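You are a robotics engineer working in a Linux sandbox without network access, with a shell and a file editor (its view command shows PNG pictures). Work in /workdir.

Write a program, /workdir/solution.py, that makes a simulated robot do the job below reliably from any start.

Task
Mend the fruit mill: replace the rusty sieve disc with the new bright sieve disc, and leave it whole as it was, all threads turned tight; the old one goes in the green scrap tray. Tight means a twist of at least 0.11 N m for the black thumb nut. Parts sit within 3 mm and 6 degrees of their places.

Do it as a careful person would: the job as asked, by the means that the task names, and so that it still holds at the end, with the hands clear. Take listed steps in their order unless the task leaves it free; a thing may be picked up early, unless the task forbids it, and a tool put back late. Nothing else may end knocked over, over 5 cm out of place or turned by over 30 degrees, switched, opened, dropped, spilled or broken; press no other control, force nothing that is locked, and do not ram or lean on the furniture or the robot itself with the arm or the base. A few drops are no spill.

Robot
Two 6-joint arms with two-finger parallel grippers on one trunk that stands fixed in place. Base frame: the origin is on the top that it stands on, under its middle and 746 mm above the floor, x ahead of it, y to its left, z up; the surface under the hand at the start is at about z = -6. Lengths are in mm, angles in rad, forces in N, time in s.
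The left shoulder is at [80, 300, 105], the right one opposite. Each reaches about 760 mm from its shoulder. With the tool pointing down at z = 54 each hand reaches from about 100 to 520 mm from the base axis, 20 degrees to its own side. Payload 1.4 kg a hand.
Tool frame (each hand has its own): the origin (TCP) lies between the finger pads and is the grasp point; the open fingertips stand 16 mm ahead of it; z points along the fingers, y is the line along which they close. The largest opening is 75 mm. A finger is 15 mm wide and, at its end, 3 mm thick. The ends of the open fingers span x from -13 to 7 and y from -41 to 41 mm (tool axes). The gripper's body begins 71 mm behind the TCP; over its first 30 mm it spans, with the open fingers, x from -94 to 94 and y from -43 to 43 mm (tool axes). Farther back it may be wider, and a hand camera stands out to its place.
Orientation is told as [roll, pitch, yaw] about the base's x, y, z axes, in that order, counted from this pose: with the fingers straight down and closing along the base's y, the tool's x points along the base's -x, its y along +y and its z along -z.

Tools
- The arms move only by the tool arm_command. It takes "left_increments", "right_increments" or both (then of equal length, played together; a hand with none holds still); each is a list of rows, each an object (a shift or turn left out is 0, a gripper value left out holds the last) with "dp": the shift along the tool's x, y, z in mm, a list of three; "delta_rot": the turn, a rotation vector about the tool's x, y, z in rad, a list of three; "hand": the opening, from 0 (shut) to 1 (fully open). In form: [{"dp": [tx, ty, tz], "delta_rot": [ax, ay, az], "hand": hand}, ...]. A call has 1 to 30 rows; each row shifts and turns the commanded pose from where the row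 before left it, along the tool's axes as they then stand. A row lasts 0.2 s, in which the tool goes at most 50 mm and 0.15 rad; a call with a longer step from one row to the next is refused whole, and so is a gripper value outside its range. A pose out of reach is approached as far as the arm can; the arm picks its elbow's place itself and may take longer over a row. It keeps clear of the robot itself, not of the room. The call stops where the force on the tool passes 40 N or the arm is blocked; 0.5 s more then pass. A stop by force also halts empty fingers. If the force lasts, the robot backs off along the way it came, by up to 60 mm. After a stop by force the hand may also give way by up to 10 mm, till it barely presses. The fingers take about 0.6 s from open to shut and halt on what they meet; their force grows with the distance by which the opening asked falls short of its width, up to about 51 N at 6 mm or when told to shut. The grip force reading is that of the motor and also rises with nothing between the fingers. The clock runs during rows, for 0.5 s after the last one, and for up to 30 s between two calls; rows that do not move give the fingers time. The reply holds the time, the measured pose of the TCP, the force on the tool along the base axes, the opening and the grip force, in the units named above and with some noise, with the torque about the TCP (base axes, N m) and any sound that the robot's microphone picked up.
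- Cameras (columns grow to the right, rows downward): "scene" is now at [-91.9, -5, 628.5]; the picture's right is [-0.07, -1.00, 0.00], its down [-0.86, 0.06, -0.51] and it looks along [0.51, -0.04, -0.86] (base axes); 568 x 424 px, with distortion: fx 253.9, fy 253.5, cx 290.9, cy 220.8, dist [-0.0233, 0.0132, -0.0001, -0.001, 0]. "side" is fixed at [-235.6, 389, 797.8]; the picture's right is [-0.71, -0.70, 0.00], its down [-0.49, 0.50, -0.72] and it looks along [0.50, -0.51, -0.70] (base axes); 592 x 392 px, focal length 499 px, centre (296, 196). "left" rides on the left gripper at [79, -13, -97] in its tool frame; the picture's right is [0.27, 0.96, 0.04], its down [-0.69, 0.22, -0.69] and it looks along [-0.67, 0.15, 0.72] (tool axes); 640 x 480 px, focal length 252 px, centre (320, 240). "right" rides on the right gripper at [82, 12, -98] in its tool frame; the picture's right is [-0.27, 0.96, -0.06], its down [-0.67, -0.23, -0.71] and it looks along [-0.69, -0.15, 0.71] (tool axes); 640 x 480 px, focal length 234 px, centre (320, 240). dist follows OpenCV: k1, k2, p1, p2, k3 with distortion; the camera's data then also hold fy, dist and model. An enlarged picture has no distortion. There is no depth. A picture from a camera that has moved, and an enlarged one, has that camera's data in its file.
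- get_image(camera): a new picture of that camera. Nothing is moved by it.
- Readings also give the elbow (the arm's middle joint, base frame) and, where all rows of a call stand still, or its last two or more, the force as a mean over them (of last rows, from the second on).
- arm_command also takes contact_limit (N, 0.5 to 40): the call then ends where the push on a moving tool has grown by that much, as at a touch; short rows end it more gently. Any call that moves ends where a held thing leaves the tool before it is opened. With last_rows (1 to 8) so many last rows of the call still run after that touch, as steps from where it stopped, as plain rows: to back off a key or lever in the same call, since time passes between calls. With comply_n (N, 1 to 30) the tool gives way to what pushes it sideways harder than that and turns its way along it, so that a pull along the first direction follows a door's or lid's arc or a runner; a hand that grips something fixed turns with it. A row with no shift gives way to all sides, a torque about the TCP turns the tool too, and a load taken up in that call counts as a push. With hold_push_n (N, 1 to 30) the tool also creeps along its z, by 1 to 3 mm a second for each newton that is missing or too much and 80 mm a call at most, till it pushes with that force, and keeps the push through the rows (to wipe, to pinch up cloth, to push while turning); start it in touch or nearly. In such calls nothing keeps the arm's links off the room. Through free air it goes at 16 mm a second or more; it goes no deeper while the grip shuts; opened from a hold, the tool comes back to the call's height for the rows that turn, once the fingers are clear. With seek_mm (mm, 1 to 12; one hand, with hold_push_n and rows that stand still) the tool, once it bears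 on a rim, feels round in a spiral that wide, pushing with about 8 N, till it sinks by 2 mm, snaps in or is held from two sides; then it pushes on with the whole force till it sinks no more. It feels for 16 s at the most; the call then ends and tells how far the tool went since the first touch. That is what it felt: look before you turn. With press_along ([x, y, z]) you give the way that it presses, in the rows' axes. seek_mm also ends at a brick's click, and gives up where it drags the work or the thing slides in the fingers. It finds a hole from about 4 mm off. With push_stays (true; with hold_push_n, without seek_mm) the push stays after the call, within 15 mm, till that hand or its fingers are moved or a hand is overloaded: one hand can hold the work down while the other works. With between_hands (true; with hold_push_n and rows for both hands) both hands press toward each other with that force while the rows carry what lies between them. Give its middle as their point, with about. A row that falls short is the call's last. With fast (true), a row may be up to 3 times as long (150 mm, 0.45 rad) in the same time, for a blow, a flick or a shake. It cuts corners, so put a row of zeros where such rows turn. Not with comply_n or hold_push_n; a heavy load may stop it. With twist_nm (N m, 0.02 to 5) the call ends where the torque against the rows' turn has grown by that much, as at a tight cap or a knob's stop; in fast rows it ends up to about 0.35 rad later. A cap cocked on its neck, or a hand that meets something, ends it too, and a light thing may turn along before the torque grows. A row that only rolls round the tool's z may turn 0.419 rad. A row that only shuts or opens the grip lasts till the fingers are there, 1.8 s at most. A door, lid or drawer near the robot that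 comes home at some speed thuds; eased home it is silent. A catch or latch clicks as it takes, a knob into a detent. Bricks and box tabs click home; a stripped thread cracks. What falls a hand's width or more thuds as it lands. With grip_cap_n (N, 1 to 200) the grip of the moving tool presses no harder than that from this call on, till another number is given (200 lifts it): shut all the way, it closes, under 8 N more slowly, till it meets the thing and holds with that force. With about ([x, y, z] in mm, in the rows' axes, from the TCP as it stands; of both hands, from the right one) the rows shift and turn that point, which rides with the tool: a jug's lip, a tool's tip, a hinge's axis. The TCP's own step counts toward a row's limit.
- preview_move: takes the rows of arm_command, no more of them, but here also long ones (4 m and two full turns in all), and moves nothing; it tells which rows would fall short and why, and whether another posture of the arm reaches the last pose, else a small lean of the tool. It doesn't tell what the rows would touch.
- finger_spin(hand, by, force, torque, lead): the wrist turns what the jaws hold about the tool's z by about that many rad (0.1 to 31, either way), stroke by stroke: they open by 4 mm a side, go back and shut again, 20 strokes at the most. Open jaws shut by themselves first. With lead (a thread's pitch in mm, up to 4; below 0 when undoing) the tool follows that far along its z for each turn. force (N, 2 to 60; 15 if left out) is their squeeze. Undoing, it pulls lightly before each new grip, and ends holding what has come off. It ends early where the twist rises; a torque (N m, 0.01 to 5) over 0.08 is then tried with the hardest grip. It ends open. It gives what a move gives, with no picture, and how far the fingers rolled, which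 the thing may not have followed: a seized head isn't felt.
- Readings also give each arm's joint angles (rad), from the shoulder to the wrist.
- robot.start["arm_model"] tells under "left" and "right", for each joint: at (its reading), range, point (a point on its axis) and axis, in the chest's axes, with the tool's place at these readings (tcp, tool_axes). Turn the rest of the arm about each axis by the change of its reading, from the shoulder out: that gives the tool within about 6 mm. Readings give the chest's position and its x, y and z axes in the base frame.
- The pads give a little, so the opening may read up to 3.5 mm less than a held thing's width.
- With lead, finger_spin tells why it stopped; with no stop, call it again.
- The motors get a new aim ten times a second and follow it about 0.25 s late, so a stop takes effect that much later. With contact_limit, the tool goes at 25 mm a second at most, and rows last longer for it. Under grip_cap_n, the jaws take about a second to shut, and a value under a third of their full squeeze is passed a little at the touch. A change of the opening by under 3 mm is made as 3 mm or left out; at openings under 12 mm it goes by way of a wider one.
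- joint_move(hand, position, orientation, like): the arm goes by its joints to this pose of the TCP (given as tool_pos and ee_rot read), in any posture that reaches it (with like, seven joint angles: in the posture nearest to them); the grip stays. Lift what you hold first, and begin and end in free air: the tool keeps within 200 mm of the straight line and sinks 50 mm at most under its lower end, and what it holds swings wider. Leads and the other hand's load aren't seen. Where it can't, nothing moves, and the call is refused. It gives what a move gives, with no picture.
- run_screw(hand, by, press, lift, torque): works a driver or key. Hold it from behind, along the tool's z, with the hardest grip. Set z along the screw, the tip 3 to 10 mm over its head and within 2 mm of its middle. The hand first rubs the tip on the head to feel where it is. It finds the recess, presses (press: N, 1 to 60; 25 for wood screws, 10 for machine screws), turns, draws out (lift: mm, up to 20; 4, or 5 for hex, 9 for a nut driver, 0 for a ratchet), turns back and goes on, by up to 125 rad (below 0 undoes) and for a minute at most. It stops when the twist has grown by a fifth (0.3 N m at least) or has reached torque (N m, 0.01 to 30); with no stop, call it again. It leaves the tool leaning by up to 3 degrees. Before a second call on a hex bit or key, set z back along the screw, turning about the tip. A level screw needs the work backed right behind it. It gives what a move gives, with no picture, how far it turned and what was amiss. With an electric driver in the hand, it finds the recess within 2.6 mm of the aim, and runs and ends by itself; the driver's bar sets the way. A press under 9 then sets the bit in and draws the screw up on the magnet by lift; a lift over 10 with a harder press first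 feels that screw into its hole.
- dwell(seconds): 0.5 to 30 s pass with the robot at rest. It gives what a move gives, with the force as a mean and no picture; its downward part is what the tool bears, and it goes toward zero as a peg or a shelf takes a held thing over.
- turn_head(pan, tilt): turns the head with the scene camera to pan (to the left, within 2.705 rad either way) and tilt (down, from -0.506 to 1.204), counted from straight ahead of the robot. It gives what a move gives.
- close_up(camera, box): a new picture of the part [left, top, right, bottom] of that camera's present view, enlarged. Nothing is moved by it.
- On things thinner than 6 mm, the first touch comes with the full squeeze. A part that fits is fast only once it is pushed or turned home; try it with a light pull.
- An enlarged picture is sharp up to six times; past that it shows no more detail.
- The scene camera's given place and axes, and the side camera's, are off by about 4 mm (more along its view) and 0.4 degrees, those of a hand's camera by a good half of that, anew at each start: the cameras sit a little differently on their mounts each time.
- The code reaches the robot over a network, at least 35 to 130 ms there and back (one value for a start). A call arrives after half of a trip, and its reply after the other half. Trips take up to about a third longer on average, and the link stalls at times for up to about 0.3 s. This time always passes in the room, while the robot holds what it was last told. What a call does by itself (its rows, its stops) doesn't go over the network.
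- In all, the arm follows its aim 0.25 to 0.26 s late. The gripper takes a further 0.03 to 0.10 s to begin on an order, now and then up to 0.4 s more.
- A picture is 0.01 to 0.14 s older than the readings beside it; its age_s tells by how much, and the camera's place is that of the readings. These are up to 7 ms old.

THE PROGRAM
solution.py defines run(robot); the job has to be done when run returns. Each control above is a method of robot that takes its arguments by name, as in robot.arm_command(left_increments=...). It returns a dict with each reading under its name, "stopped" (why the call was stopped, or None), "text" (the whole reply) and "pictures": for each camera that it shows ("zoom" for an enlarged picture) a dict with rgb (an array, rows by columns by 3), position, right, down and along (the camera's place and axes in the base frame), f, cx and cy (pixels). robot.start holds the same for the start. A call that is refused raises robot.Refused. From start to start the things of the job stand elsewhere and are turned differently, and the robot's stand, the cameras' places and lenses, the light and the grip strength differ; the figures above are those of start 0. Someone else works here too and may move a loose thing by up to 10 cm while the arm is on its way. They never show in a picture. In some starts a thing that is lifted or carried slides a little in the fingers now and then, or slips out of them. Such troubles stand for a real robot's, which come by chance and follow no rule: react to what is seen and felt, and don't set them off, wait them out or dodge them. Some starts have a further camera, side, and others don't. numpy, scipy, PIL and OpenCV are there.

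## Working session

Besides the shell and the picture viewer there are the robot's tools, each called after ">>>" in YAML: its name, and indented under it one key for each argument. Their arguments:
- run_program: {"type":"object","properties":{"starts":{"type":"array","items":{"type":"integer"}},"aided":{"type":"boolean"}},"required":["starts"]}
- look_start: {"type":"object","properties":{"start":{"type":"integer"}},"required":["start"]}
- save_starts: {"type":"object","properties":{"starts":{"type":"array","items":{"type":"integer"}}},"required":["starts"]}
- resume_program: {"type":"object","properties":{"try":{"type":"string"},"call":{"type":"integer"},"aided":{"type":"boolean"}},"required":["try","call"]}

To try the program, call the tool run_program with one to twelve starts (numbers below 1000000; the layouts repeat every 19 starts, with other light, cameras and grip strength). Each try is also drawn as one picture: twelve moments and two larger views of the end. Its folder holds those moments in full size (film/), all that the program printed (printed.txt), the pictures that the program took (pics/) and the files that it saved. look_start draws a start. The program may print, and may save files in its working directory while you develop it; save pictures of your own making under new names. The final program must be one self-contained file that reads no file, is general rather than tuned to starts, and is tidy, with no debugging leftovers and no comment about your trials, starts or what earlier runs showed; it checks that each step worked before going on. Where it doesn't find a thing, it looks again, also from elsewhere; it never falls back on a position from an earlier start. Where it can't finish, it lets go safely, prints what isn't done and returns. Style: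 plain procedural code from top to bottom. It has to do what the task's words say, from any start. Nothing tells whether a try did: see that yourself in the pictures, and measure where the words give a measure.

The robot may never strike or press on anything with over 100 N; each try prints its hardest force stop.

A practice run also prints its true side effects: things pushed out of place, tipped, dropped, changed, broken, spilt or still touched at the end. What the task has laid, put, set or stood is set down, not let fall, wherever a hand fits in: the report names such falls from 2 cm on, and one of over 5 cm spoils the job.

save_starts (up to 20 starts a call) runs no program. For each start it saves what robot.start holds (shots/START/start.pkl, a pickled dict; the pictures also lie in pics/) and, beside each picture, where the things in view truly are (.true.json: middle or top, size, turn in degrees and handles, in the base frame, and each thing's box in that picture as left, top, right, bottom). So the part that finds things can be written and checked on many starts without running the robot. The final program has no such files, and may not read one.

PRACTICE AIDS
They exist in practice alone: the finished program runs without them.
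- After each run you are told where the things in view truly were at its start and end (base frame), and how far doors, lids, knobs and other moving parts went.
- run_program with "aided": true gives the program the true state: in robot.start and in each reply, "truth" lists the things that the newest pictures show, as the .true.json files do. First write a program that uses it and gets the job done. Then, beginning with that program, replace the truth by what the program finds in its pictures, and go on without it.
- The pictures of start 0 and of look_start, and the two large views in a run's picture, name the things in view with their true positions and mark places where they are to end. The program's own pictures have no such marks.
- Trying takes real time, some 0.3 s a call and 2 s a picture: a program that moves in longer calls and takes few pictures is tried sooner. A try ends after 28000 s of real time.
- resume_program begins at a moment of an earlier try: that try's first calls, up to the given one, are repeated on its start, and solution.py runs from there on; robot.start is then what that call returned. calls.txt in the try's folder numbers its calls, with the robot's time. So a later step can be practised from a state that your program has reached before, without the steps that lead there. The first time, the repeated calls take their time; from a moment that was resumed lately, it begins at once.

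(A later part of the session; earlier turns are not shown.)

View /workdir/dev/m0.png

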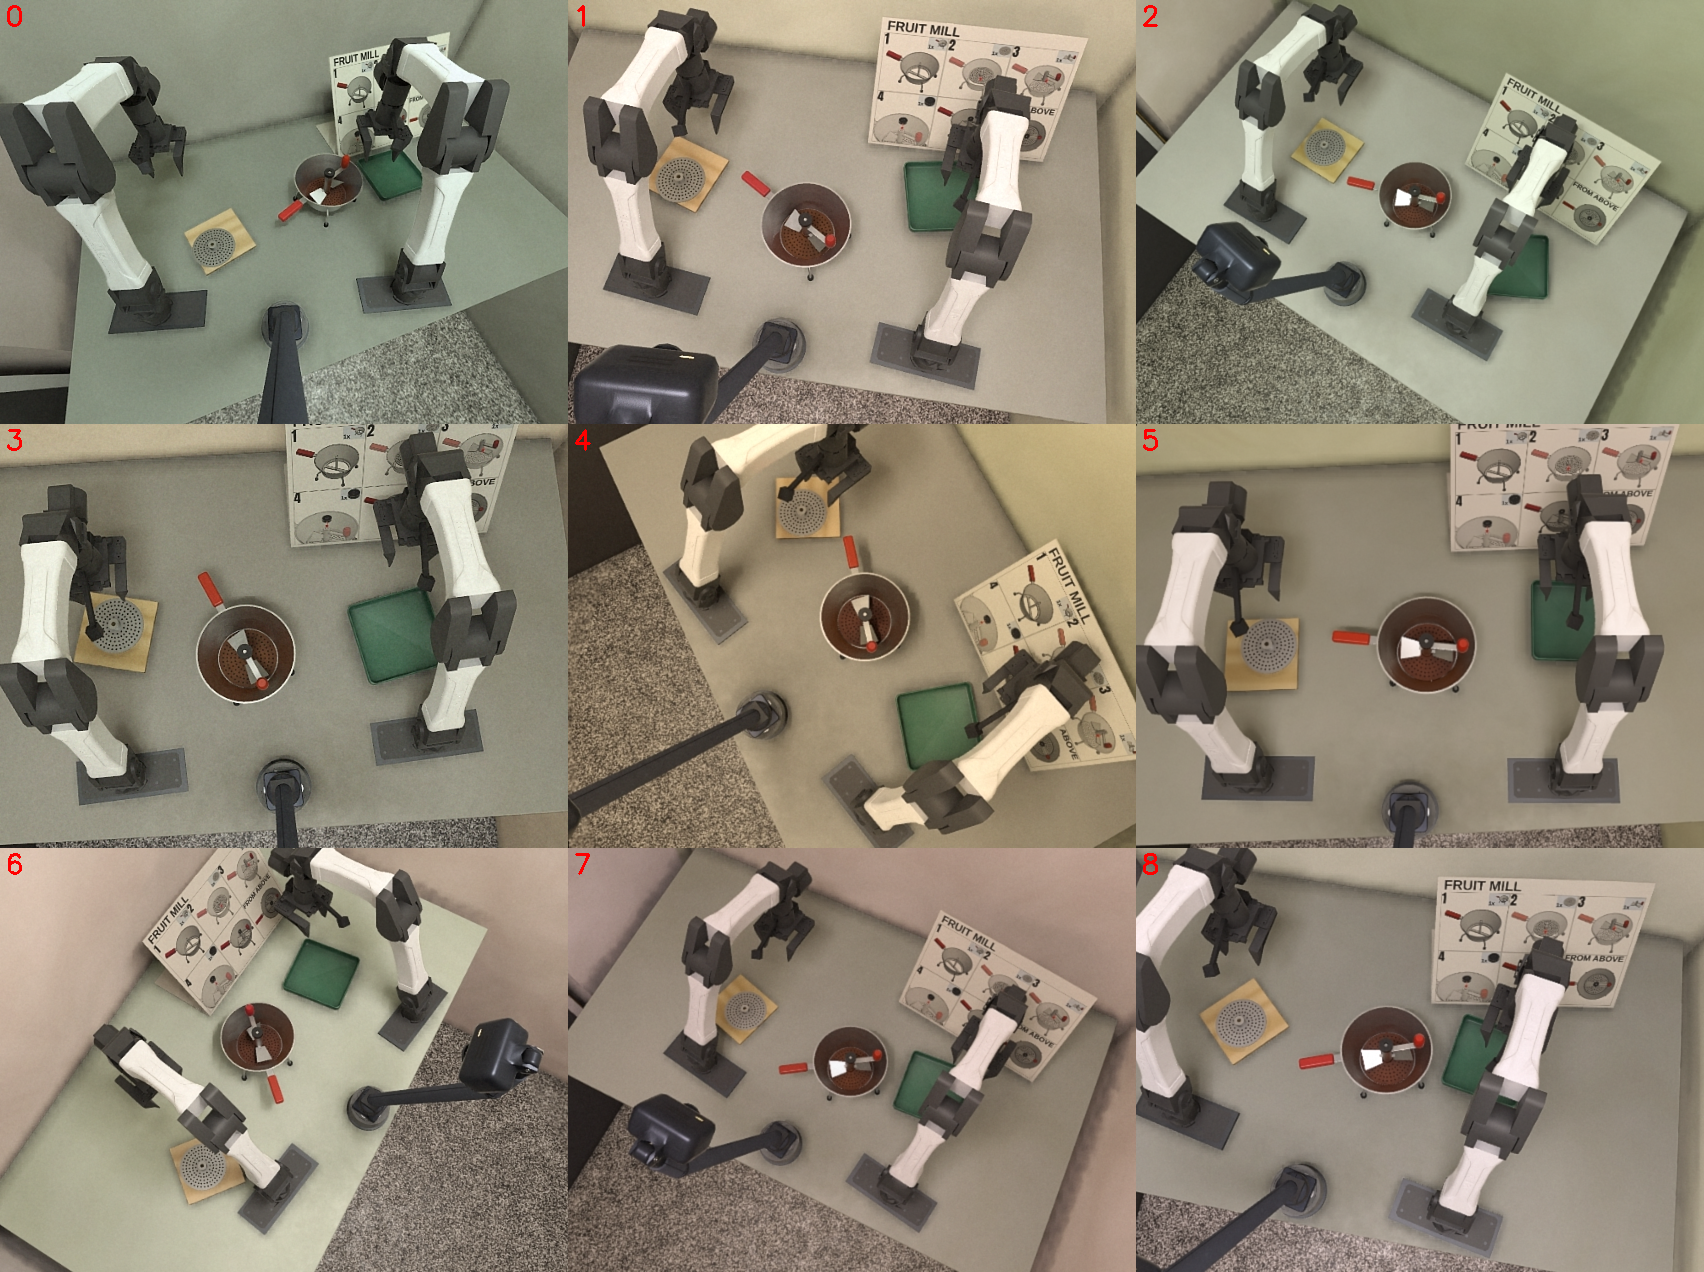

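View /workdir/dev/m1.png

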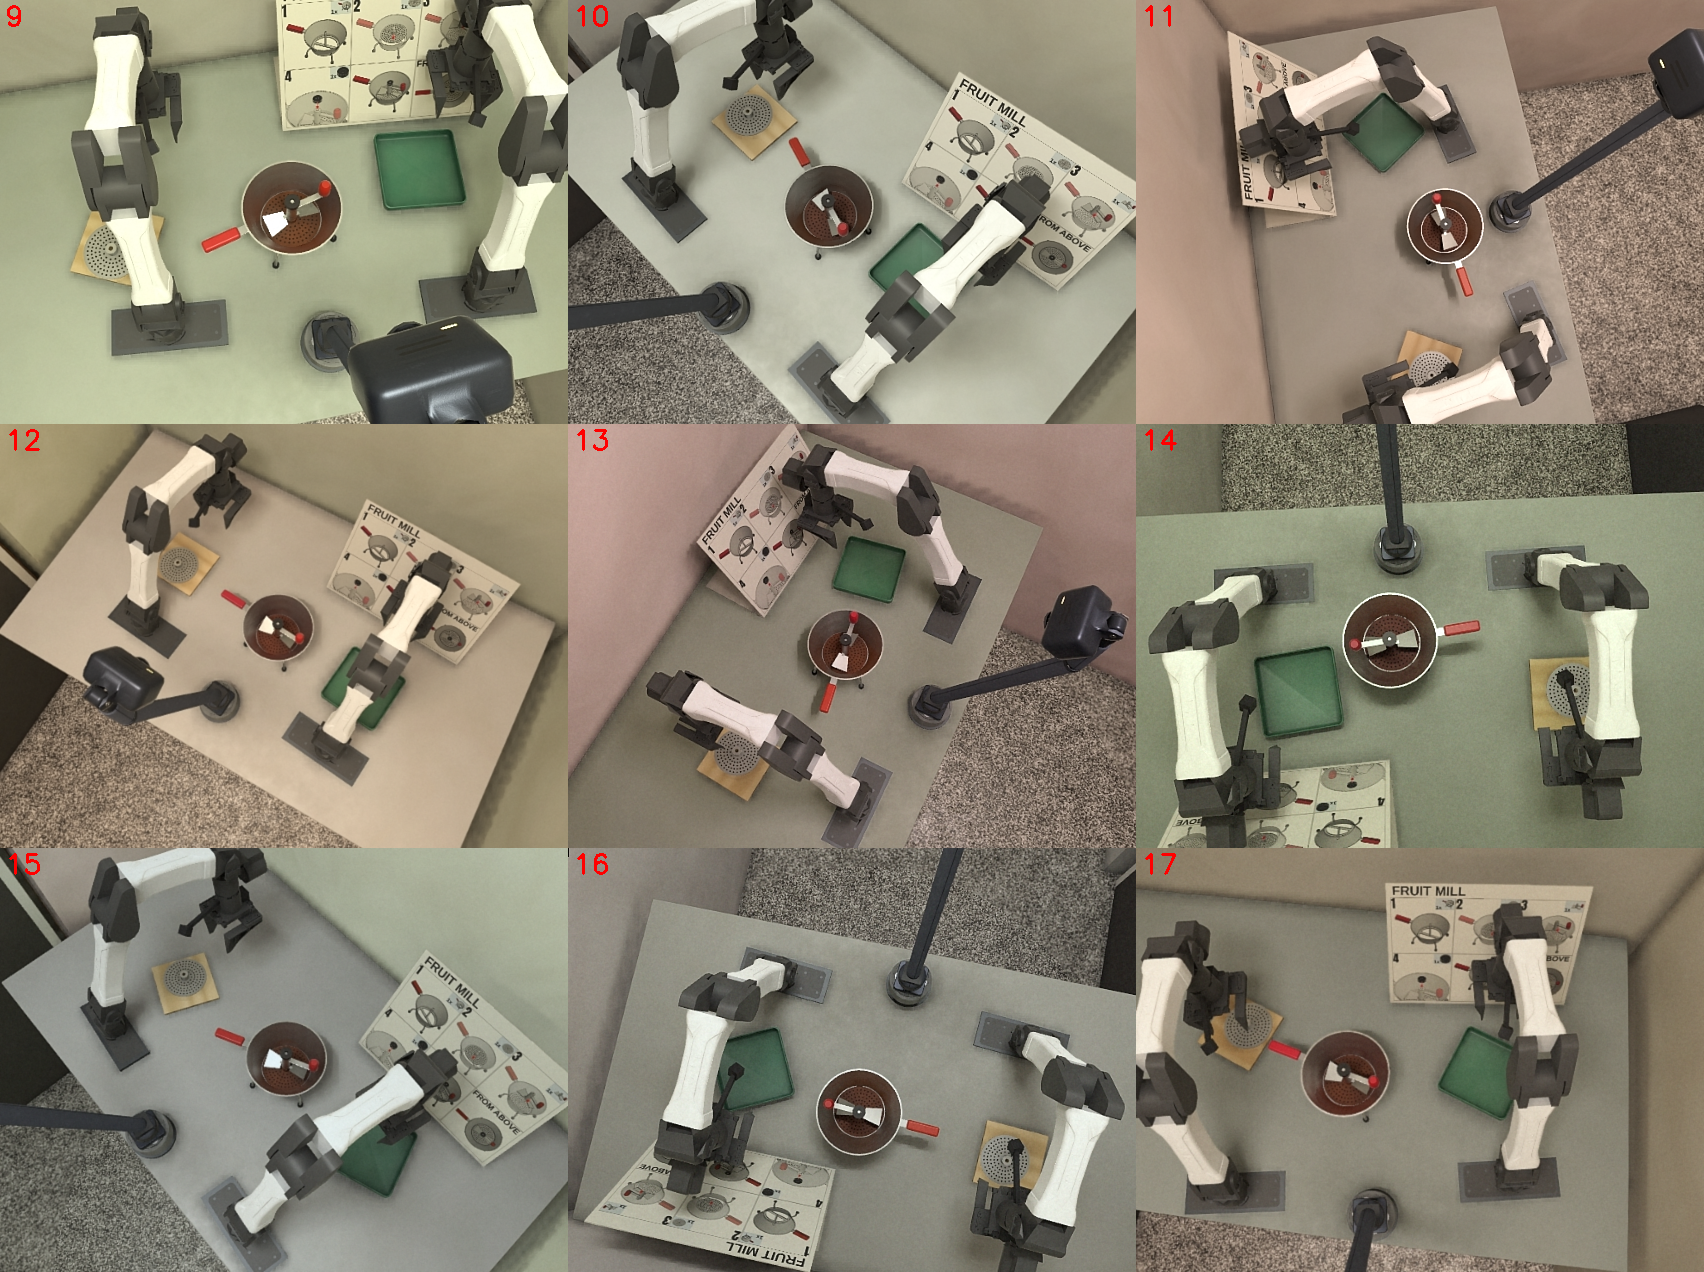

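```bash
cd /workdir; cat > dev/tab.py <<'E'
import pickle,numpy as np,json,glob
for s in range(19):
    T={}
    for f in glob.glob(f'shots/{s}/pics/*.true.json'):
        for t in json.load(open(f))['things']: T[t['name']]=t
    d=pickle.load(open(f'shots/{s}/start.pkl','rb'))
    print('--',s, d['left_tool_pos'],d['right_tool_pos'], d['pictures']['scene']['f'], d['pictures']['scene']['along'],d['pictures']['side']['position'])
    for n in sorted(T):
        t=T[n]
        if n=='scrap': continue
        print('   ',n,t.get('centre'),t['size'],t['yaw'],t.get('tilt'),t.get('foot_top_z'))
E
python3 dev/tab.py
```

```text
-- 0 [397.4, 294.0, 114.0] [398.5, -294.4, 121.1] 253.9 [ 0.5113 -0.0372 -0.8586] [-235.6  389.   797.8]
    black thumb nut [355.0, -144.0, 115.0] [28.0, 28.0, 14.0] -51.0 0 [108.0, 122.0]
    bright sieve disc [217.0, 179.0, 12.0] [116.0, 116.0, 18.0] 43.0 0 [3.0, 21.0]
    fruit mill leaflet [667.0, -389.0, 127.0] [420.0, 193.0, 265.0] -73.0 0 [-6.0, 260.0]
    green scrap tray [436.0, -374.0, 5.0] [170.0, 170.0, 22.0] -74.0 0 [-6.0, 16.0]
    paddle crank [364.0, -154.0, 83.0] [129.0, 40.0, 97.0] -51.0 1 [33.0, 132.0]
    rusty sieve disc [355.0, -144.0, 37.0] [116.0, 116.0, 18.0] -51.0 0 [28.0, 46.0]
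    sieve board [242.0, 166.0, -1.0] [150.0, 150.0, 9.0] -60.0 0 [-6.0, 3.0]
    steel fruit mill [329.0, -112.0, 57.0] [276.0, 192.0, 126.0] -51.0 0 [-6.0, 120.0]
-- 1 [398.0, 294.3, 115.1] [397.4, -294.2, 125.8] 516.9 [ 0.3498  0.0933 -0.9322] [-217.1  562.1  816.1]
    black thumb nut [243.0, 7.0, 117.0] [28.0, 28.0, 14.0] -116.0 0 [110.0, 124.0]
    bright sieve disc [304.0, 334.0, 14.0] [116.0, 116.0, 18.0] 88.0 0 [5.0, 23.0]
    fruit mill leaflet [636.0, -262.0, 128.0] [420.0, 193.0, 265.0] -82.0 0 [-4.0, 261.0]
    green scrap tray [419.0, -267.0, 7.0] [170.0, 170.0, 22.0] -73.0 0 [-4.0, 18.0]
    paddle crank [237.0, -5.0, 84.0] [129.0, 40.0, 97.0] -116.0 1 [35.0, 134.0]
    rusty sieve disc [243.0, 7.0, 39.0] [116.0, 116.0, 18.0] -116.0 0 [30.0, 48.0]
    sieve board [325.0, 330.0, 0.0] [150.0, 150.0, 9.0] -102.0 0 [-4.0, 5.0]
    steel fruit mill [261.0, 45.0, 59.0] [276.0, 192.0, 126.0] -116.0 0 [-4.0, 122.0]
-- 2 [397.8, 295.0, 114.6] [397.6, -295.1, 122.0] 543.3 [ 0.298   0.174  -0.9386] [-111.   657.7  667.1]
    black thumb nut [275.0, -49.0, 115.0] [28.0, 28.0, 14.0] -93.0 0 [108.0, 122.0]
    bright sieve disc [302.0, 263.0, 10.0] [116.0, 116.0, 18.0] 55.0 0 [1.0, 19.0]
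    fruit mill leaflet [538.0, -318.0, 124.0] [420.0, 193.0, 265.0] -94.0 0 [-8.0, 257.0]
    green scrap tray [268.0, -355.0, 3.0] [170.0, 170.0, 22.0] -65.0 0 [-8.0, 14.0]
    paddle crank [278.0, -61.0, 80.0] [129.0, 40.0, 97.0] -74.0 1 [31.0, 130.0]
    rusty sieve disc [275.0, -49.0, 35.0] [116.0, 116.0, 18.0] -74.0 0 [26.0, 44.0]
    sieve board [300.0, 254.0, -4.0] [150.0, 150.0, 9.0] -93.0 0 [-8.0, 1.0]
    steel fruit mill [263.0, -8.0, 55.0] [276.0, 192.0, 126.0] -74.0 0 [-8.0, 118.0]
-- 3 [397.8, 294.3, 114.1] [397.4, -294.8, 121.0] 559.8 [ 0.1468 -0.0196 -0.989 ] [-310.7  687.   491.1]
    black thumb nut [260.0, 38.0, 118.0] [28.0, 28.0, 14.0] -158.0 0 [111.0, 125.0]
    bright sieve disc [367.0, 302.0, 15.0] [116.0, 116.0, 18.0] -173.0 0 [6.0, 24.0]
    fruit mill leaflet [574.0, -294.0, 130.0] [420.0, 193.0, 265.0] -93.0 0 [-3.0, 263.0]
    green scrap tray [271.0, -271.0, 8.0] [170.0, 170.0, 22.0] -81.0 0 [-3.0, 19.0]
    paddle crank [248.0, 33.0, 86.0] [129.0, 40.0, 97.0] -158.0 1 [36.0, 135.0]
    rusty sieve disc [260.0, 38.0, 40.0] [116.0, 116.0, 18.0] -158.0 0 [31.0, 49.0]
    sieve board [355.0, 304.0, 2.0] [150.0, 150.0, 9.0] -106.0 0 [-3.0, 6.0]
    steel fruit mill [299.0, 53.0, 60.0] [276.0, 192.0, 126.0] -158.0 0 [-3.0, 123.0]
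-- 4 [397.7, 293.9, 114.1] [397.5, -294.4, 121.9] 494.3 [ 0.084   0.1066 -0.9908] [2.000e-01 4.779e+02 9.393e+02]
    black thumb nut [306.0, 19.0, 115.0] [28.0, 28.0, 14.0] -117.0 0 [108.0, 122.0]
    bright sieve disc [357.0, 316.0, 12.0] [116.0, 116.0, 18.0] 75.0 0 [3.0, 21.0]
    fruit mill leaflet [535.0, -294.0, 127.0] [420.0, 193.0, 265.0] -106.0 0 [-6.0, 259.0]
    green scrap tray [290.0, -263.0, 5.0] [170.0, 170.0, 22.0] -119.0 0 [-6.0, 16.0]
    paddle crank [300.0, 8.0, 82.0] [129.0, 40.0, 97.0] -117.0 1 [33.0, 132.0]
    rusty sieve disc [306.0, 19.0, 37.0] [116.0, 116.0, 18.0] -117.0 0 [28.0, 46.0]
    sieve board [376.0, 320.0, -2.0] [150.0, 150.0, 9.0] -127.0 0 [-6.0, 3.0]
    steel fruit mill [325.0, 57.0, 57.0] [276.0, 192.0, 126.0] -117.0 0 [-6.0, 120.0]
-- 5 [395.4, 294.0, 117.7] [397.9, -295.2, 121.6] 560.7 [ 0.239   0.0023 -0.971 ] [460.4 534.4 944.6]
    black thumb nut [307.0, -30.0, 121.0] [28.0, 28.0, 14.0] -178.0 0 [114.0, 128.0]
    bright sieve disc [323.0, 295.0, 17.0] [116.0, 116.0, 18.0] 77.0 0 [8.0, 26.0]
    fruit mill leaflet [641.0, -283.0, 132.0] [420.0, 193.0, 265.0] -87.0 0 [-1.0, 264.0]
    green scrap tray [380.0, -329.0, 10.0] [170.0, 170.0, 22.0] -91.0 0 [-1.0, 21.0]
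    paddle crank [305.0, -43.0, 88.0] [129.0, 40.0, 97.0] -95.0 1 [38.0, 137.0]
    rusty sieve disc [307.0, -30.0, 42.0] [116.0, 116.0, 18.0] -95.0 0 [33.0, 51.0]
    sieve board [306.0, 309.0, 4.0] [150.0, 150.0, 9.0] -88.0 0 [-1.0, 8.0]
    steel fruit mill [310.0, 12.0, 62.0] [276.0, 192.0, 126.0] -95.0 0 [-1.0, 125.0]
-- 6 [397.9, 293.7, 114.8] [397.1, -294.3, 122.1] 554.3 [ 0.1913 -0.2462 -0.9502] [-428.7  615.1  445. ]
    black thumb nut [324.0, 42.0, 115.0] [28.0, 28.0, 14.0] 127.0 0 [108.0, 122.0]
    bright sieve disc [239.0, 374.0, 12.0] [116.0, 116.0, 18.0] -165.0 0 [3.0, 21.0]
    fruit mill leaflet [608.0, -147.0, 126.0] [420.0, 193.0, 265.0] -84.0 0 [-6.0, 259.0]
    green scrap tray [327.0, -235.0, 5.0] [170.0, 170.0, 22.0] -76.0 0 [-6.0, 16.0]
    paddle crank [335.0, 35.0, 82.0] [129.0, 40.0, 97.0] -34.0 1 [33.0, 132.0]
    rusty sieve disc [324.0, 42.0, 37.0] [116.0, 116.0, 18.0] -34.0 0 [28.0, 46.0]
    sieve board [235.0, 365.0, -2.0] [150.0, 150.0, 9.0] -120.0 0 [-6.0, 3.0]
    steel fruit mill [289.0, 66.0, 57.0] [276.0, 192.0, 126.0] -34.0 0 [-6.0, 120.0]
-- 7 [397.9, 294.7, 111.5] [398.7, -295.2, 121.1] 554.3 [ 0.272   0.1869 -0.944 ] [385.1 618.5 860.3]
    black thumb nut [258.0, -38.0, 115.0] [28.0, 28.0, 14.0] -48.0 0 [108.0, 122.0]
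    bright sieve disc [239.0, 298.0, 12.0] [116.0, 116.0, 18.0] 42.0 0 [3.0, 21.0]
    fruit mill leaflet [602.0, -243.0, 127.0] [420.0, 193.0, 265.0] -89.0 0 [-6.0, 259.0]
    green scrap tray [339.0, -247.0, 5.0] [170.0, 170.0, 22.0] -78.0 0 [-6.0, 16.0]
    paddle crank [267.0, -48.0, 83.0] [129.0, 40.0, 97.0] -48.0 1 [33.0, 132.0]
    rusty sieve disc [258.0, -38.0, 37.0] [116.0, 116.0, 18.0] -48.0 0 [28.0, 46.0]
    sieve board [237.0, 317.0, -1.0] [150.0, 150.0, 9.0] -97.0 0 [-6.0, 3.0]
    steel fruit mill [230.0, -7.0, 57.0] [276.0, 192.0, 126.0] -48.0 0 [-6.0, 120.0]
-- 8 [397.2, 293.9, 114.1] [397.1, -294.7, 121.5] 526.9 [ 0.2708  0.1048 -0.9569] [297.4 492.  978.3]
    black thumb nut [322.0, -68.0, 113.0] [28.0, 28.0, 14.0] 65.0 0 [106.0, 120.0]
    bright sieve disc [287.0, 275.0, 9.0] [116.0, 116.0, 18.0] -115.0 0 [0.0, 18.0]
    fruit mill leaflet [649.0, -274.0, 123.0] [420.0, 193.0, 265.0] -70.0 0 [-9.0, 256.0]
    green scrap tray [403.0, -275.0, 2.0] [170.0, 170.0, 22.0] -89.0 0 [-9.0, 13.0]
    paddle crank [328.0, -79.0, 79.0] [129.0, 40.0, 97.0] -59.0 1 [30.0, 129.0]
    rusty sieve disc [322.0, -68.0, 34.0] [116.0, 116.0, 18.0] -59.0 0 [25.0, 43.0]
    sieve board [296.0, 274.0, -5.0] [150.0, 150.0, 9.0] -32.0 0 [-9.0, 0.0]
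    steel fruit mill [300.0, -32.0, 54.0] [276.0, 192.0, 126.0] -59.0 0 [-9.0, 117.0]
-- 9 [397.3, 294.4, 115.0] [398.1, -294.4, 121.8] 565.4 [ 0.3391 -0.0359 -0.9401] [ 256.2 -492.7  947.5]
    black thumb nut [242.0, 48.0, 115.0] [28.0, 28.0, 14.0] -70.0 0 [108.0, 122.0]
    bright sieve disc [219.0, 403.0, 12.0] [116.0, 116.0, 18.0] 135.0 0 [3.0, 21.0]
    fruit mill leaflet [551.0, -167.0, 126.0] [420.0, 193.0, 265.0] -90.0 0 [-6.0, 259.0]
    green scrap tray [334.0, -231.0, 5.0] [170.0, 170.0, 22.0] -91.0 0 [-6.0, 16.0]
    paddle crank [247.0, 36.0, 82.0] [129.0, 40.0, 97.0] -70.0 1 [33.0, 132.0]
    rusty sieve disc [242.0, 48.0, 37.0] [116.0, 116.0, 18.0] -70.0 0 [28.0, 46.0]
    sieve board [233.0, 394.0, -2.0] [150.0, 150.0, 9.0] -109.0 0 [-6.0, 3.0]
    steel fruit mill [228.0, 88.0, 57.0] [276.0, 192.0, 126.0] -70.0 0 [-6.0, 120.0]
-- 10 [397.3, 294.0, 114.8] [398.2, -295.1, 121.8] 502.4 [ 0.223   0.2356 -0.9459] [-185.   581.6  759.2]
    black thumb nut [304.0, -8.0, 118.0] [28.0, 28.0, 14.0] -132.0 0 [111.0, 125.0]
    bright sieve disc [342.0, 329.0, 13.0] [116.0, 116.0, 18.0] -178.0 0 [4.0, 22.0]
    fruit mill leaflet [615.0, -246.0, 127.0] [420.0, 193.0, 265.0] -81.0 0 [-5.0, 260.0]
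    green scrap tray [362.0, -238.0, 6.0] [170.0, 170.0, 22.0] -88.0 0 [-5.0, 17.0]
    paddle crank [300.0, -21.0, 83.0] [129.0, 40.0, 97.0] -106.0 1 [34.0, 133.0]
    rusty sieve disc [304.0, -8.0, 38.0] [116.0, 116.0, 18.0] -106.0 0 [29.0, 47.0]
    sieve board [342.0, 308.0, -1.0] [150.0, 150.0, 9.0] -88.0 0 [-5.0, 4.0]
    steel fruit mill [315.0, 32.0, 58.0] [276.0, 192.0, 126.0] -106.0 0 [-5.0, 121.0]
-- 11 [395.6, 295.0, 122.2] [397.3, -293.9, 126.4] 444.6 [-0.0703 -0.1696 -0.983 ] [ 48.2 703.6 851.2]
    black thumb nut [185.0, -17.0, 116.0] [28.0, 28.0, 14.0] 168.0 0 [109.0, 123.0]
    bright sieve disc [351.0, 310.0, 11.0] [116.0, 116.0, 18.0] 143.0 0 [2.0, 20.0]
    fruit mill leaflet [487.0, -389.0, 126.0] [420.0, 193.0, 265.0] -102.0 0 [-7.0, 258.0]
    green scrap tray [234.0, -337.0, 4.0] [170.0, 170.0, 22.0] -66.0 0 [-7.0, 15.0]
    paddle crank [184.0, -30.0, 82.0] [129.0, 40.0, 97.0] -93.0 1 [32.0, 131.0]
    rusty sieve disc [185.0, -17.0, 36.0] [116.0, 116.0, 18.0] -93.0 0 [27.0, 45.0]
    sieve board [359.0, 291.0, -2.0] [150.0, 150.0, 9.0] -130.0 0 [-7.0, 2.0]
    steel fruit mill [187.0, 25.0, 56.0] [276.0, 192.0, 126.0] -93.0 0 [-7.0, 119.0]
-- 12 [397.6, 294.1, 113.9] [397.6, -293.7, 121.8] 538.0 [ 0.256   0.1748 -0.9507] [-141.6  538.   898.7]
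    black thumb nut [236.0, -27.0, 120.0] [28.0, 28.0, 14.0] -31.0 0 [113.0, 127.0]
    bright sieve disc [256.0, 337.0, 16.0] [116.0, 116.0, 18.0] 160.0 0 [7.0, 25.0]
    fruit mill leaflet [542.0, -262.0, 130.0] [420.0, 193.0, 265.0] -89.0 0 [-2.0, 263.0]
    green scrap tray [248.0, -295.0, 9.0] [170.0, 170.0, 22.0] -91.0 0 [-2.0, 20.0]
    paddle crank [236.0, -40.0, 86.0] [129.0, 40.0, 97.0] -90.0 1 [37.0, 136.0]
    rusty sieve disc [236.0, -27.0, 41.0] [116.0, 116.0, 18.0] -90.0 0 [32.0, 50.0]
    sieve board [271.0, 329.0, 2.0] [150.0, 150.0, 9.0] -89.0 0 [-2.0, 7.0]
    steel fruit mill [236.0, 15.0, 61.0] [276.0, 192.0, 126.0] -90.0 0 [-2.0, 124.0]
-- 13 [396.8, 294.5, 110.6] [398.0, -294.2, 121.3] 565.4 [ 0.1632 -0.3222 -0.9325] [-287.3  628.8  654.5]
    black thumb nut [254.0, -27.0, 121.0] [28.0, 28.0, 14.0] -122.0 0 [114.0, 128.0]
    bright sieve disc [378.0, 317.0, 16.0] [116.0, 116.0, 18.0] -32.0 0 [7.0, 25.0]
    fruit mill leaflet [583.0, -245.0, 130.0] [420.0, 193.0, 265.0] -93.0 0 [-2.0, 263.0]
    green scrap tray [307.0, -290.0, 9.0] [170.0, 170.0, 22.0] -80.0 0 [-2.0, 20.0]
    paddle crank [256.0, -40.0, 86.0] [129.0, 40.0, 97.0] -81.0 1 [37.0, 136.0]
    rusty sieve disc [254.0, -27.0, 41.0] [116.0, 116.0, 18.0] -81.0 0 [32.0, 50.0]
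    sieve board [368.0, 331.0, 2.0] [150.0, 150.0, 9.0] -93.0 0 [-2.0, 7.0]
    steel fruit mill [247.0, 15.0, 61.0] [276.0, 192.0, 126.0] -81.0 0 [-2.0, 124.0]
-- 14 [398.6, 294.1, 121.7] [398.0, -295.5, 121.5] 545.5 [-0.1151  0.0073 -0.9933] [-553.   698.8 1026. ]
    black thumb nut [205.0, -26.0, 118.0] [28.0, 28.0, 14.0] -84.0 0 [111.0, 125.0]
    bright sieve disc [328.0, 350.0, 15.0] [116.0, 116.0, 18.0] -166.0 0 [6.0, 24.0]
    fruit mill leaflet [550.0, -252.0, 130.0] [420.0, 193.0, 265.0] -88.0 0 [-3.0, 262.0]
    green scrap tray [291.0, -229.0, 8.0] [170.0, 170.0, 22.0] -84.0 0 [-3.0, 19.0]
    paddle crank [206.0, -39.0, 86.0] [129.0, 40.0, 97.0] -84.0 1 [36.0, 135.0]
    rusty sieve disc [205.0, -26.0, 40.0] [116.0, 116.0, 18.0] -84.0 0 [31.0, 49.0]
    sieve board [333.0, 337.0, 2.0] [150.0, 150.0, 9.0] -91.0 0 [-3.0, 6.0]
    steel fruit mill [201.0, 16.0, 60.0] [276.0, 192.0, 126.0] -84.0 0 [-3.0, 123.0]
-- 15 [397.2, 294.6, 114.2] [398.2, -295.1, 121.3] 468.5 [ 0.2     0.2771 -0.9398] [-313.4  478.8  725.2]
    black thumb nut [351.0, -56.0, 113.0] [28.0, 28.0, 14.0] 155.0 0 [106.0, 120.0]
    bright sieve disc [288.0, 321.0, 8.0] [116.0, 116.0, 18.0] -95.0 0 [-1.0, 17.0]
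    fruit mill leaflet [663.0, -298.0, 123.0] [420.0, 193.0, 265.0] -85.0 0 [-10.0, 256.0]
    green scrap tray [398.0, -328.0, 1.0] [170.0, 170.0, 22.0] -65.0 0 [-10.0, 12.0]
    paddle crank [358.0, -67.0, 79.0] [129.0, 40.0, 97.0] -58.0 1 [29.0, 128.0]
    rusty sieve disc [351.0, -56.0, 33.0] [116.0, 116.0, 18.0] -58.0 0 [24.0, 42.0]
    sieve board [280.0, 311.0, -5.0] [150.0, 150.0, 9.0] -107.0 0 [-10.0, -1.0]
    steel fruit mill [329.0, -20.0, 53.0] [276.0, 192.0, 126.0] -58.0 0 [-10.0, 116.0]
-- 16 [397.2, 294.1, 114.4] [397.4, -294.6, 121.7] 479.3 [-0.0855 -0.0239 -0.9961] [-296.7  481.2  787.5]
    black thumb nut [329.0, -33.0, 113.0] [28.0, 28.0, 14.0] -89.0 0 [106.0, 120.0]
    bright sieve disc [346.0, 327.0, 10.0] [116.0, 116.0, 18.0] -15.0 0 [1.0, 19.0]
    fruit mill leaflet [583.0, -254.0, 125.0] [420.0, 193.0, 265.0] -86.0 0 [-8.0, 257.0]
    green scrap tray [300.0, -306.0, 3.0] [170.0, 170.0, 22.0] -60.0 0 [-8.0, 14.0]
    paddle crank [329.0, -46.0, 80.0] [129.0, 40.0, 97.0] -89.0 1 [31.0, 130.0]
    rusty sieve disc [329.0, -33.0, 35.0] [116.0, 116.0, 18.0] -89.0 0 [26.0, 44.0]
    sieve board [340.0, 341.0, -4.0] [150.0, 150.0, 9.0] -89.0 0 [-8.0, 1.0]
    steel fruit mill [328.0, 9.0, 55.0] [276.0, 192.0, 126.0] -89.0 0 [-8.0, 118.0]
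-- 17 [397.6, 294.4, 114.0] [397.4, -294.1, 121.6] 492.4 [ 0.2885 -0.0124 -0.9574] [-19.5 520.9 927.7]
    black thumb nut [292.0, 42.0, 119.0] [28.0, 28.0, 14.0] 106.0 0 [112.0, 126.0]
    bright sieve disc [443.0, 285.0, 16.0] [116.0, 116.0, 18.0] 31.0 0 [7.0, 25.0]
    fruit mill leaflet [570.0, -269.0, 130.0] [420.0, 193.0, 265.0] -94.0 0 [-2.0, 263.0]
    green scrap tray [300.0, -267.0, 9.0] [170.0, 170.0, 22.0] -120.0 0 [-2.0, 20.0]
    paddle crank [286.0, 30.0, 86.0] [129.0, 40.0, 97.0] -114.0 1 [37.0, 136.0]
    rusty sieve disc [292.0, 42.0, 41.0] [116.0, 116.0, 18.0] -114.0 0 [32.0, 50.0]
    sieve board [435.0, 305.0, 2.0] [150.0, 150.0, 9.0] -121.0 0 [-2.0, 7.0]
    steel fruit mill [309.0, 80.0, 61.0] [276.0, 192.0, 126.0] -114.0 0 [-2.0, 124.0]
-- 18 [397.5, 294.5, 114.4] [397.3, -294.3, 121.6] 334.0 [-0.0819  0.0618 -0.9947] [-346.9  539.7  577.7]
    black thumb nut [315.0, -29.0, 117.0] [28.0, 28.0, 14.0] -113.0 0 [110.0, 124.0]
    bright sieve disc [303.0, 320.0, 14.0] [116.0, 116.0, 18.0] 0.0 0 [5.0, 23.0]
    fruit mill leaflet [639.0, -212.0, 129.0] [420.0, 193.0, 265.0] -81.0 0 [-4.0, 262.0]
    green scrap tray [372.0, -292.0, 7.0] [170.0, 170.0, 22.0] -122.0 0 [-4.0, 18.0]
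    paddle crank [310.0, -41.0, 85.0] [129.0, 40.0, 97.0] -113.0 1 [36.0, 134.0]
    rusty sieve disc [315.0, -29.0, 39.0] [116.0, 116.0, 18.0] -113.0 0 [30.0, 48.0]
    sieve board [280.0, 320.0, 1.0] [150.0, 150.0, 9.0] -49.0 0 [-4.0, 5.0]
    steel fruit mill [331.0, 10.0, 59.0] [276.0, 192.0, 126.0] -113.0 0 [-4.0, 122.0]
```

```bash
cd /workdir; python3 -c "
import pickle,numpy as np
np.set_printoptions(precision=3,suppress=True,linewidth=200)
for s in range(19):
    d=pickle.load(open(f'shots/{s}/start.pkl','rb'))
    if s in(1,): print(d['text']); print(list(d))
    for c in ['scene','side','left','right']:
        p=d['pictures'][c]
        print(s,c,p['position'],p['along'],p['f'],p.get('dist'),p['rgb'].shape)
"
```

```text
0 scene [-91.9  -5.  628.5] [ 0.511 -0.037 -0.859] 253.9 [-0.023  0.013 -0.    -0.001  0.   ] (424, 568, 3)
0 side [-235.6  389.   797.8] [ 0.503 -0.513 -0.696] 499.0 None (392, 592, 3)
0 left [319.2 282.3 212.9] [ 0.663  0.148 -0.734] 252.0 None (480, 640, 3)
0 right [ 319.9 -282.2  221.3] [ 0.677 -0.146 -0.722] 233.5 None (480, 640, 3)
time: 0.0
left_tool_pos: [398.0, 294.3, 115.1]
left_ee_rot: [-0.011, 0.012, 0.004]
left_wrist_force: [0.0, -0.7, -0.6]
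left_ft_torque: [-0.02, -0.02, -0.03]
left_gripper_width: 75.0
left_grip_force: 0.0
left_joint angles: [0.01, 0.442, 0.0, 1.326, 1.386, 1.56, 0.014]
left_elbow: [193.1, 299.0, 344.0]
right_tool_pos: [397.4, -294.2, 125.8]
right_ee_rot: [0.009, 0.018, -0.004]
right_wrist_force: [-0.3, 0.4, 0.1]
right_ft_torque: [0.03, 0.05, 0.03]
right_gripper_width: 75.0
right_grip_force: 0.1
right_joint angles: [0.01, 0.447, 0.0, 1.276, 1.435, 1.56, 0.014]
right_elbow: [193.8, -299.0, 343.1]
chest position: [0.1, 0.2, 104.9]
chest axes: [[1.0, 0.0, 0.0], [0.0, 1.0, 0.0], [0.0, 0.0, 1.0]]
['stopped', 'text', 'time', 'left_tool_pos', 'left_ee_rot', 'left_wrist_force', 'left_ft_torque', 'left_gripper_width', 'left_grip_force', 'left_joint angles', 'left_elbow', 'right_tool_pos', 'right_ee_rot', 'right_wrist_force', 'right_ft_torque', 'right_gripper_width', 'right_grip_force', 'right_joint angles', 'right_elbow', 'chest position', 'chest axes', 'pictures', 'arm_model']
1 scene [ -94.4 -139.  1106.4] [ 0.35   0.093 -0.932] 516.9 [-0.036  0.009 -0.001  0.001  0.   ] (424, 568, 3)
1 side [-217.1  562.1  816.1] [ 0.509 -0.535 -0.675] 526.1 None (392, 592, 3)
1 left [318.6 274.  216.8] [ 0.688  0.088 -0.72 ] 251.8 None (480, 640, 3)
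1 right [ 317.5 -272.3  223.7] [ 0.632 -0.124 -0.765] 207.1 None (480, 640, 3)
2 scene [-164.6 -322.5 1380.7] [ 0.298  0.174 -0.939] 543.3 [-0.054  0.    -0.001  0.001  0.   ] (424, 568, 3)
2 side [-111.   657.7  667.1] [ 0.386 -0.715 -0.583] 502.2 None (392, 592, 3)
2 left [318.4 276.6 215.2] [ 0.657  0.151 -0.738] 248.8 None (480, 640, 3)
2 right [ 321.4 -277.2  219.5] [ 0.615 -0.079 -0.785] 228.2 None (480, 640, 3)
3 scene [ 100.1  -18.2 1142.4] [ 0.147 -0.02  -0.989] 559.8 [-0.038  0.022  0.     0.     0.   ] (424, 568, 3)
3 side [-310.7  687.   491.1] [ 0.668 -0.664 -0.337] 538.5 None (392, 592, 3)
3 left [318.4 275.3 216.3] [ 0.637  0.173 -0.751] 231.3 None (480, 640, 3)
3 right [ 322.8 -280.   218.6] [ 0.608 -0.156 -0.778] 254.3 None (480, 640, 3)
4 scene [ 188.  -111.2 1107.1] [ 0.084  0.107 -0.991] 494.3 [-0.041  0.002 -0.001 -0.001  0.   ] (424, 568, 3)
4 side [  0.2 477.9 939.3] [ 0.27  -0.461 -0.845] 409.0 None (392, 592, 3)
4 left [321.3 281.5 212.6] [ 0.677  0.165 -0.718] 203.1 None (480, 640, 3)
4 right [ 315.3 -276.3  223.8] [ 0.626 -0.131 -0.769] 212.9 None (480, 640, 3)
5 scene [  59.7  -52.  1128.5] [ 0.239  0.002 -0.971] 560.7 [-0.067  0.046  0.003 -0.     0.   ] (424, 568, 3)
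5 side [460.4 534.4 944.6] [-0.135 -0.475 -0.869] 463.1 None (392, 592, 3)
5 left [312.4 280.  220.7] [ 0.615  0.078 -0.784] 222.9 None (480, 640, 3)
5 right [ 319.3 -282.5  222.3] [ 0.662 -0.103 -0.742] 218.4 None (480, 640, 3)
6 scene [ -52.7  381.9 1391.6] [ 0.191 -0.246 -0.95 ] 554.3 [-0.057  0.012  0.002 -0.001  0.   ] (424, 568, 3)
6 side [-428.7  615.1  445. ] [ 0.784 -0.535 -0.314] 538.5 None (392, 592, 3)
6 left [312.8 278.5 216.8] [ 0.616  0.134 -0.776] 223.8 None (480, 640, 3)
6 right [ 322.9 -275.3  219.6] [ 0.675 -0.148 -0.723] 234.2 None (480, 640, 3)
7 scene [-105.2 -282.2 1409.9] [ 0.272  0.187 -0.944] 554.3 [-0.021 -0.008 -0.    -0.001  0.   ] (424, 568, 3)
7 side [385.1 618.5 860.3] [-0.185 -0.565 -0.804] 421.4 None (392, 592, 3)
7 left [321.  282.9 208. ] [ 0.634  0.142 -0.76 ] 254.4 None (480, 640, 3)
7 right [ 320.7 -283.2  222. ] [ 0.652 -0.138 -0.745] 244.7 None (480, 640, 3)
8 scene [  26.5 -222.5 1110.7] [ 0.271  0.105 -0.957] 526.9 [-0.06   0.02  -0.001 -0.002  0.   ] (424, 568, 3)
8 side [297.4 492.  978.3] [-0.016 -0.485 -0.874] 391.2 None (392, 592, 3)
8 left [314.8 283.4 215.6] [ 0.702  0.082 -0.707] 213.0 None (480, 640, 3)
8 right [ 313.2 -283.9  223.7] [ 0.677 -0.097 -0.729] 204.4 None (480, 640, 3)
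9 scene [-134.   117.2 1072.8] [ 0.339 -0.036 -0.94 ] 565.4 [-0.065  0.026 -0.001 -0.002  0.   ] (424, 568, 3)
9 side [ 256.2 -492.7  947.5] [-0.046  0.515 -0.856] 402.2 None (392, 592, 3)
9 left [316.5 281.8 213.7] [ 0.652  0.193 -0.733] 210.4 None (480, 640, 3)
9 right [ 314.4 -273.8  223.9] [ 0.672 -0.095 -0.734] 229.6 None (480, 640, 3)
10 scene [  90.5 -314.4 1077.3] [ 0.223  0.236 -0.946] 502.4 [-0.016 -0.    -0.001 -0.001  0.   ] (424, 568, 3)
10 side [-185.   581.6  759.2] [ 0.503 -0.572 -0.648] 538.5 None (392, 592, 3)
10 left [316.7 276.6 212.5] [ 0.691  0.086 -0.718] 217.9 None (480, 640, 3)
10 right [ 321.2 -283.2  221.4] [ 0.58  -0.095 -0.809] 203.2 None (480, 640, 3)
11 scene [ 301.3  134.5 1171.7] [-0.07  -0.17  -0.983] 444.6 [-0.064  0.005 -0.001  0.     0.   ] (424, 568, 3)
11 side [ 48.2 703.6 851.2] [ 0.173 -0.684 -0.709] 472.4 None (392, 592, 3)
11 left [314.8 277.6 221.4] [ 0.624  0.137 -0.769] 257.1 None (480, 640, 3)
11 right [ 311.3 -281.7  227.6] [ 0.679 -0.175 -0.712] 237.1 None (480, 640, 3)
12 scene [-143.6 -290.6 1426.5] [ 0.256  0.175 -0.951] 538.0 [-0.018  0.013  0.002  0.001  0.   ] (424, 568, 3)
12 side [-141.6  538.   898.7] [ 0.358 -0.533 -0.767] 460.1 None (392, 592, 3)
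12 left [321.1 282.4 213.8] [ 0.611  0.147 -0.778] 235.0 None (480, 640, 3)
12 right [ 319.5 -283.8  223.6] [ 0.599 -0.108 -0.793] 218.4 None (480, 640, 3)
13 scene [  51.6  447.1 1397.9] [ 0.163 -0.322 -0.932] 565.4 [-0.03   0.004 -0.001 -0.001  0.   ] (424, 568, 3)
13 side [-287.3  628.8  654.5] [ 0.601 -0.611 -0.515] 538.5 None (392, 592, 3)
13 left [313.2 283.8 210.4] [ 0.672  0.095 -0.735] 243.2 None (480, 640, 3)
13 right [ 316.8 -273.7  222.5] [ 0.679 -0.169 -0.714] 202.7 None (480, 640, 3)
14 scene [ 300.2   22.5 1164.8] [-0.115  0.007 -0.993] 545.5 [-0.037  0.006  0.001 -0.     0.   ] (424, 568, 3)
14 side [-553.   698.8 1026. ] [ 0.605 -0.482 -0.634] 538.5 None (392, 592, 3)
14 left [317.8 280.1 222.2] [ 0.648  0.161 -0.744] 209.4 None (480, 640, 3)
14 right [ 323.1 -281.6  220.4] [ 0.637 -0.088 -0.765] 240.2 None (480, 640, 3)
15 scene [ 111.6 -386.1 1084.4] [ 0.2    0.277 -0.94 ] 468.5 [-0.03   0.004 -0.001 -0.001  0.   ] (424, 568, 3)
15 side [-313.4  478.8  725.2] [ 0.627 -0.484 -0.61 ] 525.4 None (392, 592, 3)
15 left [318.3 278.3 215.6] [ 0.63   0.128 -0.766] 238.6 None (480, 640, 3)
15 right [ 318.4 -275.2  223.2] [ 0.575 -0.098 -0.812] 237.9 None (480, 640, 3)
16 scene [ 314.9  -34.  1141. ] [-0.086 -0.024 -0.996] 479.3 [-0.011 -0.005  0.    -0.     0.   ] (424, 568, 3)
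16 side [-296.7  481.2  787.5] [ 0.583 -0.487 -0.65 ] 538.5 None (392, 592, 3)
16 left [315.1 274.3 215.8] [ 0.574  0.07  -0.816] 231.8 None (480, 640, 3)
16 right [ 323.1 -277.1  223. ] [ 0.637 -0.062 -0.768] 206.6 None (480, 640, 3)
17 scene [  19.8  -95.7 1098.4] [ 0.288 -0.012 -0.957] 492.4 [-0.075  0.034 -0.002 -0.     0.   ] (424, 568, 3)
17 side [-19.5 520.9 927.7] [ 0.36  -0.55  -0.753] 538.5 None (392, 592, 3)
17 left [318.1 278.1 213.3] [ 0.667  0.127 -0.734] 230.3 None (480, 640, 3)
17 right [ 324.1 -280.5  219.8] [ 0.649 -0.146 -0.746] 228.1 None (480, 640, 3)
18 scene [ 349.1 -141.2 1123.7] [-0.082  0.062 -0.995] 334.0 [-0.013  0.017 -0.     0.001  0.   ] (424, 568, 3)
18 side [-346.9  539.7  577.7] [ 0.692 -0.56  -0.455] 535.7 None (392, 592, 3)
18 left [313.2 282.  216. ] [ 0.599  0.133 -0.79 ] 246.4 None (480, 640, 3)
18 right [ 324.4 -281.4  218.8] [ 0.66  -0.075 -0.748] 226.1 None (480, 640, 3)
```

```bash
cd /workdir; cat > solution.py <<'E'
import numpy as np, cv2
def run(robot):
    print([m for m in dir(robot) if not m.startswith('_')])
    for box in [(300,10,520,175),(180,170,290,280),(80,130,170,220),(305,20,410,100),(380,20,485,100),(430,30,520,110),(300,80,400,160)]:
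        r=robot.close_up(camera='scene',box=list(box))
        p=r['pictures']['zoom']
        print(r['text'],{k:v for k,v in p.items() if k!='rgb'},p['rgb'].shape)
    try:
        r=robot.turn_head(pan=0,tilt=1.0); print(r['text'],list(r['pictures']))
    except robot.Refused as e: print('refused',e)
    r=robot.arm_command(right_increments=[{'dp':[20,-30,-30]}]*5)
    print(r['text'],list(r['pictures']))
    for box in [(300,10,520,175),(370,80,500,170)]:
        r=robot.close_up(camera='scene',box=list(box))
E
```

```text
(no output)
```

>>> run_program:
  starts: [1]
  aided: true

```text
start 1: the program ran to its end; ended at 3 s after 11 calls; force stops 0; side effects: none; picture: runs/002_start1/film.png
truly, at the start (base frame, mm): steel fruit mill middle [261.0, 45.0, 59.0], turned -116.0 degrees; bright sieve disc middle [304.0, 334.0, 14.0], turned 88.0 degrees; paddle crank middle [237.0, -5.0, 84.0], turned -116.0 degrees; black thumb nut middle [243.0, 7.0, 117.0], turned -116.0 degrees; rusty sieve disc middle [243.0, 7.0, 39.0], turned -116.0 degrees; scrap top [419.0, -267.0, 0.0], turned -73.0 degrees; green scrap tray middle [419.0, -267.0, 7.0], turned -73.0 degrees; sieve board middle [325.0, 330.0, 0.0], turned -102.0 degrees; fruit mill leaflet middle [636.0, -262.0, 128.0], turned -82.0 degrees
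truly, at the end (base frame, mm): steel fruit mill middle [261.0, 45.0, 59.0], turned -116.0 degrees; bright sieve disc middle [304.0, 334.0, 14.0], turned 88.0 degrees; paddle crank middle [237.0, -5.0, 84.0], turned -116.0 degrees; black thumb nut middle [243.0, 7.0, 117.0], turned -116.0 degrees; rusty sieve disc middle [243.0, 7.0, 39.0], turned -116.0 degrees; scrap top [419.0, -267.0, 0.0], turned -73.0 degrees; sieve board middle [325.0, 330.0, 0.0], turned -102.0 degrees; green scrap tray middle [419.0, -267.0, 7.0], turned -73.0 degrees; fruit mill leaflet middle [636.0, -262.0, 128.0], turned -82.0 degrees
0933, -0.9322]), 'f': 1975.3, 'cx': 406.6, 'cy': 172.5, 'age_s': 0.04} (421, 568, 3)
4.65 times; it has an f, cx and cy of its own {'position': array([ -94.4, -139. , 1106.4]), 'right': array([ 0.2577, -0.9662,  0.    ]), 'down': array([-0.9007, -0.2402, -0.362 ]), 'along': array([ 0.3498,  0.0933, -0.9322]), 'f': 2405.9, 'cx': 947.9, 'cy': 397.7, 'age_s': 0.038} (421, 568, 3)
5.20 times; it has an f, cx and cy of its own {'position': array([ -94.4, -139. , 1106.4]), 'right': array([ 0.2577, -0.9662,  0.    ]), 'down': array([-0.9007, -0.2402, -0.362 ]), 'along': array([ 0.3498,  0.0933, -0.9322]), 'f': 2688.7, 'cx': -189.3, 'cy': 1020.5, 'age_s': 0.032} (421, 568, 3)
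5.17 times; it has an f, cx and cy of its own {'position': array([ -94.4, -139. , 1106.4]), 'right': array([ 0.2577, -0.9662,  0.    ]), 'down': array([-0.9007, -0.2402, -0.362 ]), 'along': array([ 0.3498,  0.0933, -0.9322]), 'f': 2671.5, 'cx': -577.5, 'cy': 1017.2, 'age_s': 0.049} (421, 568, 3)
5.17 times; it has an f, cx and cy of its own {'position': array([ -94.4, -139. , 1106.4]), 'right': array([ 0.2577, -0.9662,  0.    ]), 'down': array([-0.9007, -0.2402, -0.362 ]), 'along': array([ 0.3498,  0.0933, -0.9322]), 'f': 2671.5, 'cx': -800.0, 'cy': 966.2, 'age_s': 0.043} (421, 568, 3)
5.24 times; it has an f, cx and cy of its own {'position': array([ -94.4, -139. , 1106.4]), 'right': array([ 0.2577, -0.9662,  0.    ]), 'down': array([-0.9007, -0.2402, -0.362 ]), 'along': array([ 0.3498,  0.0933, -0.9322]), 'f': 2706.0, 'cx': -152.1, 'cy': 709.7, 'age_s': 0.027} (421, 568, 3)
refused no such method
time: 2.2
left_tool_pos: [398.1, 293.9, 115.0]
left_ee_rot: [-0.011, 0.012, 0.004]
left_wrist_force: [0.4, 0.8, 0.0]
left_ft_torque: [0.04, -0.05, 0.01]
left_gripper_width: 75.0
left_grip_force: 0.0
left_joint angles: [0.01, 0.442, 0.0, 1.326, 1.386, 1.56, 0.014]
left_elbow: [193.1, 299.0, 344.0]
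right_tool_pos: [373.3, -329.5, 151.8]
right_ee_rot: [0.01, 0.031, -0.019]
right_wrist_force: [-1.7, 0.5, -2.9]
right_ft_torque: [0.0, -0.04, -0.05]
right_gripper_width: 75.0
right_grip_force: 0.0
right_joint angles: [-0.089, 0.375, 0.0, 1.276, 1.522, 1.562, -0.07]
right_elbow: [176.0, -309.9, 351.0]
right hand out of reach, approached as far as the arm can: row 2 (row 2: joint 4 at its end (1 is at the shoulder); short by 42.0 mm and 0.0 rad)
right joints allow a turn about the tool's z of: [2.269, -1.92]
chest position: [0.1, 0.2, 104.9]
chest axes: [[1.0, 0.0, 0.0], [0.0, 1.0, 0.0], [0.0, 0.0, 1.0]] []
```

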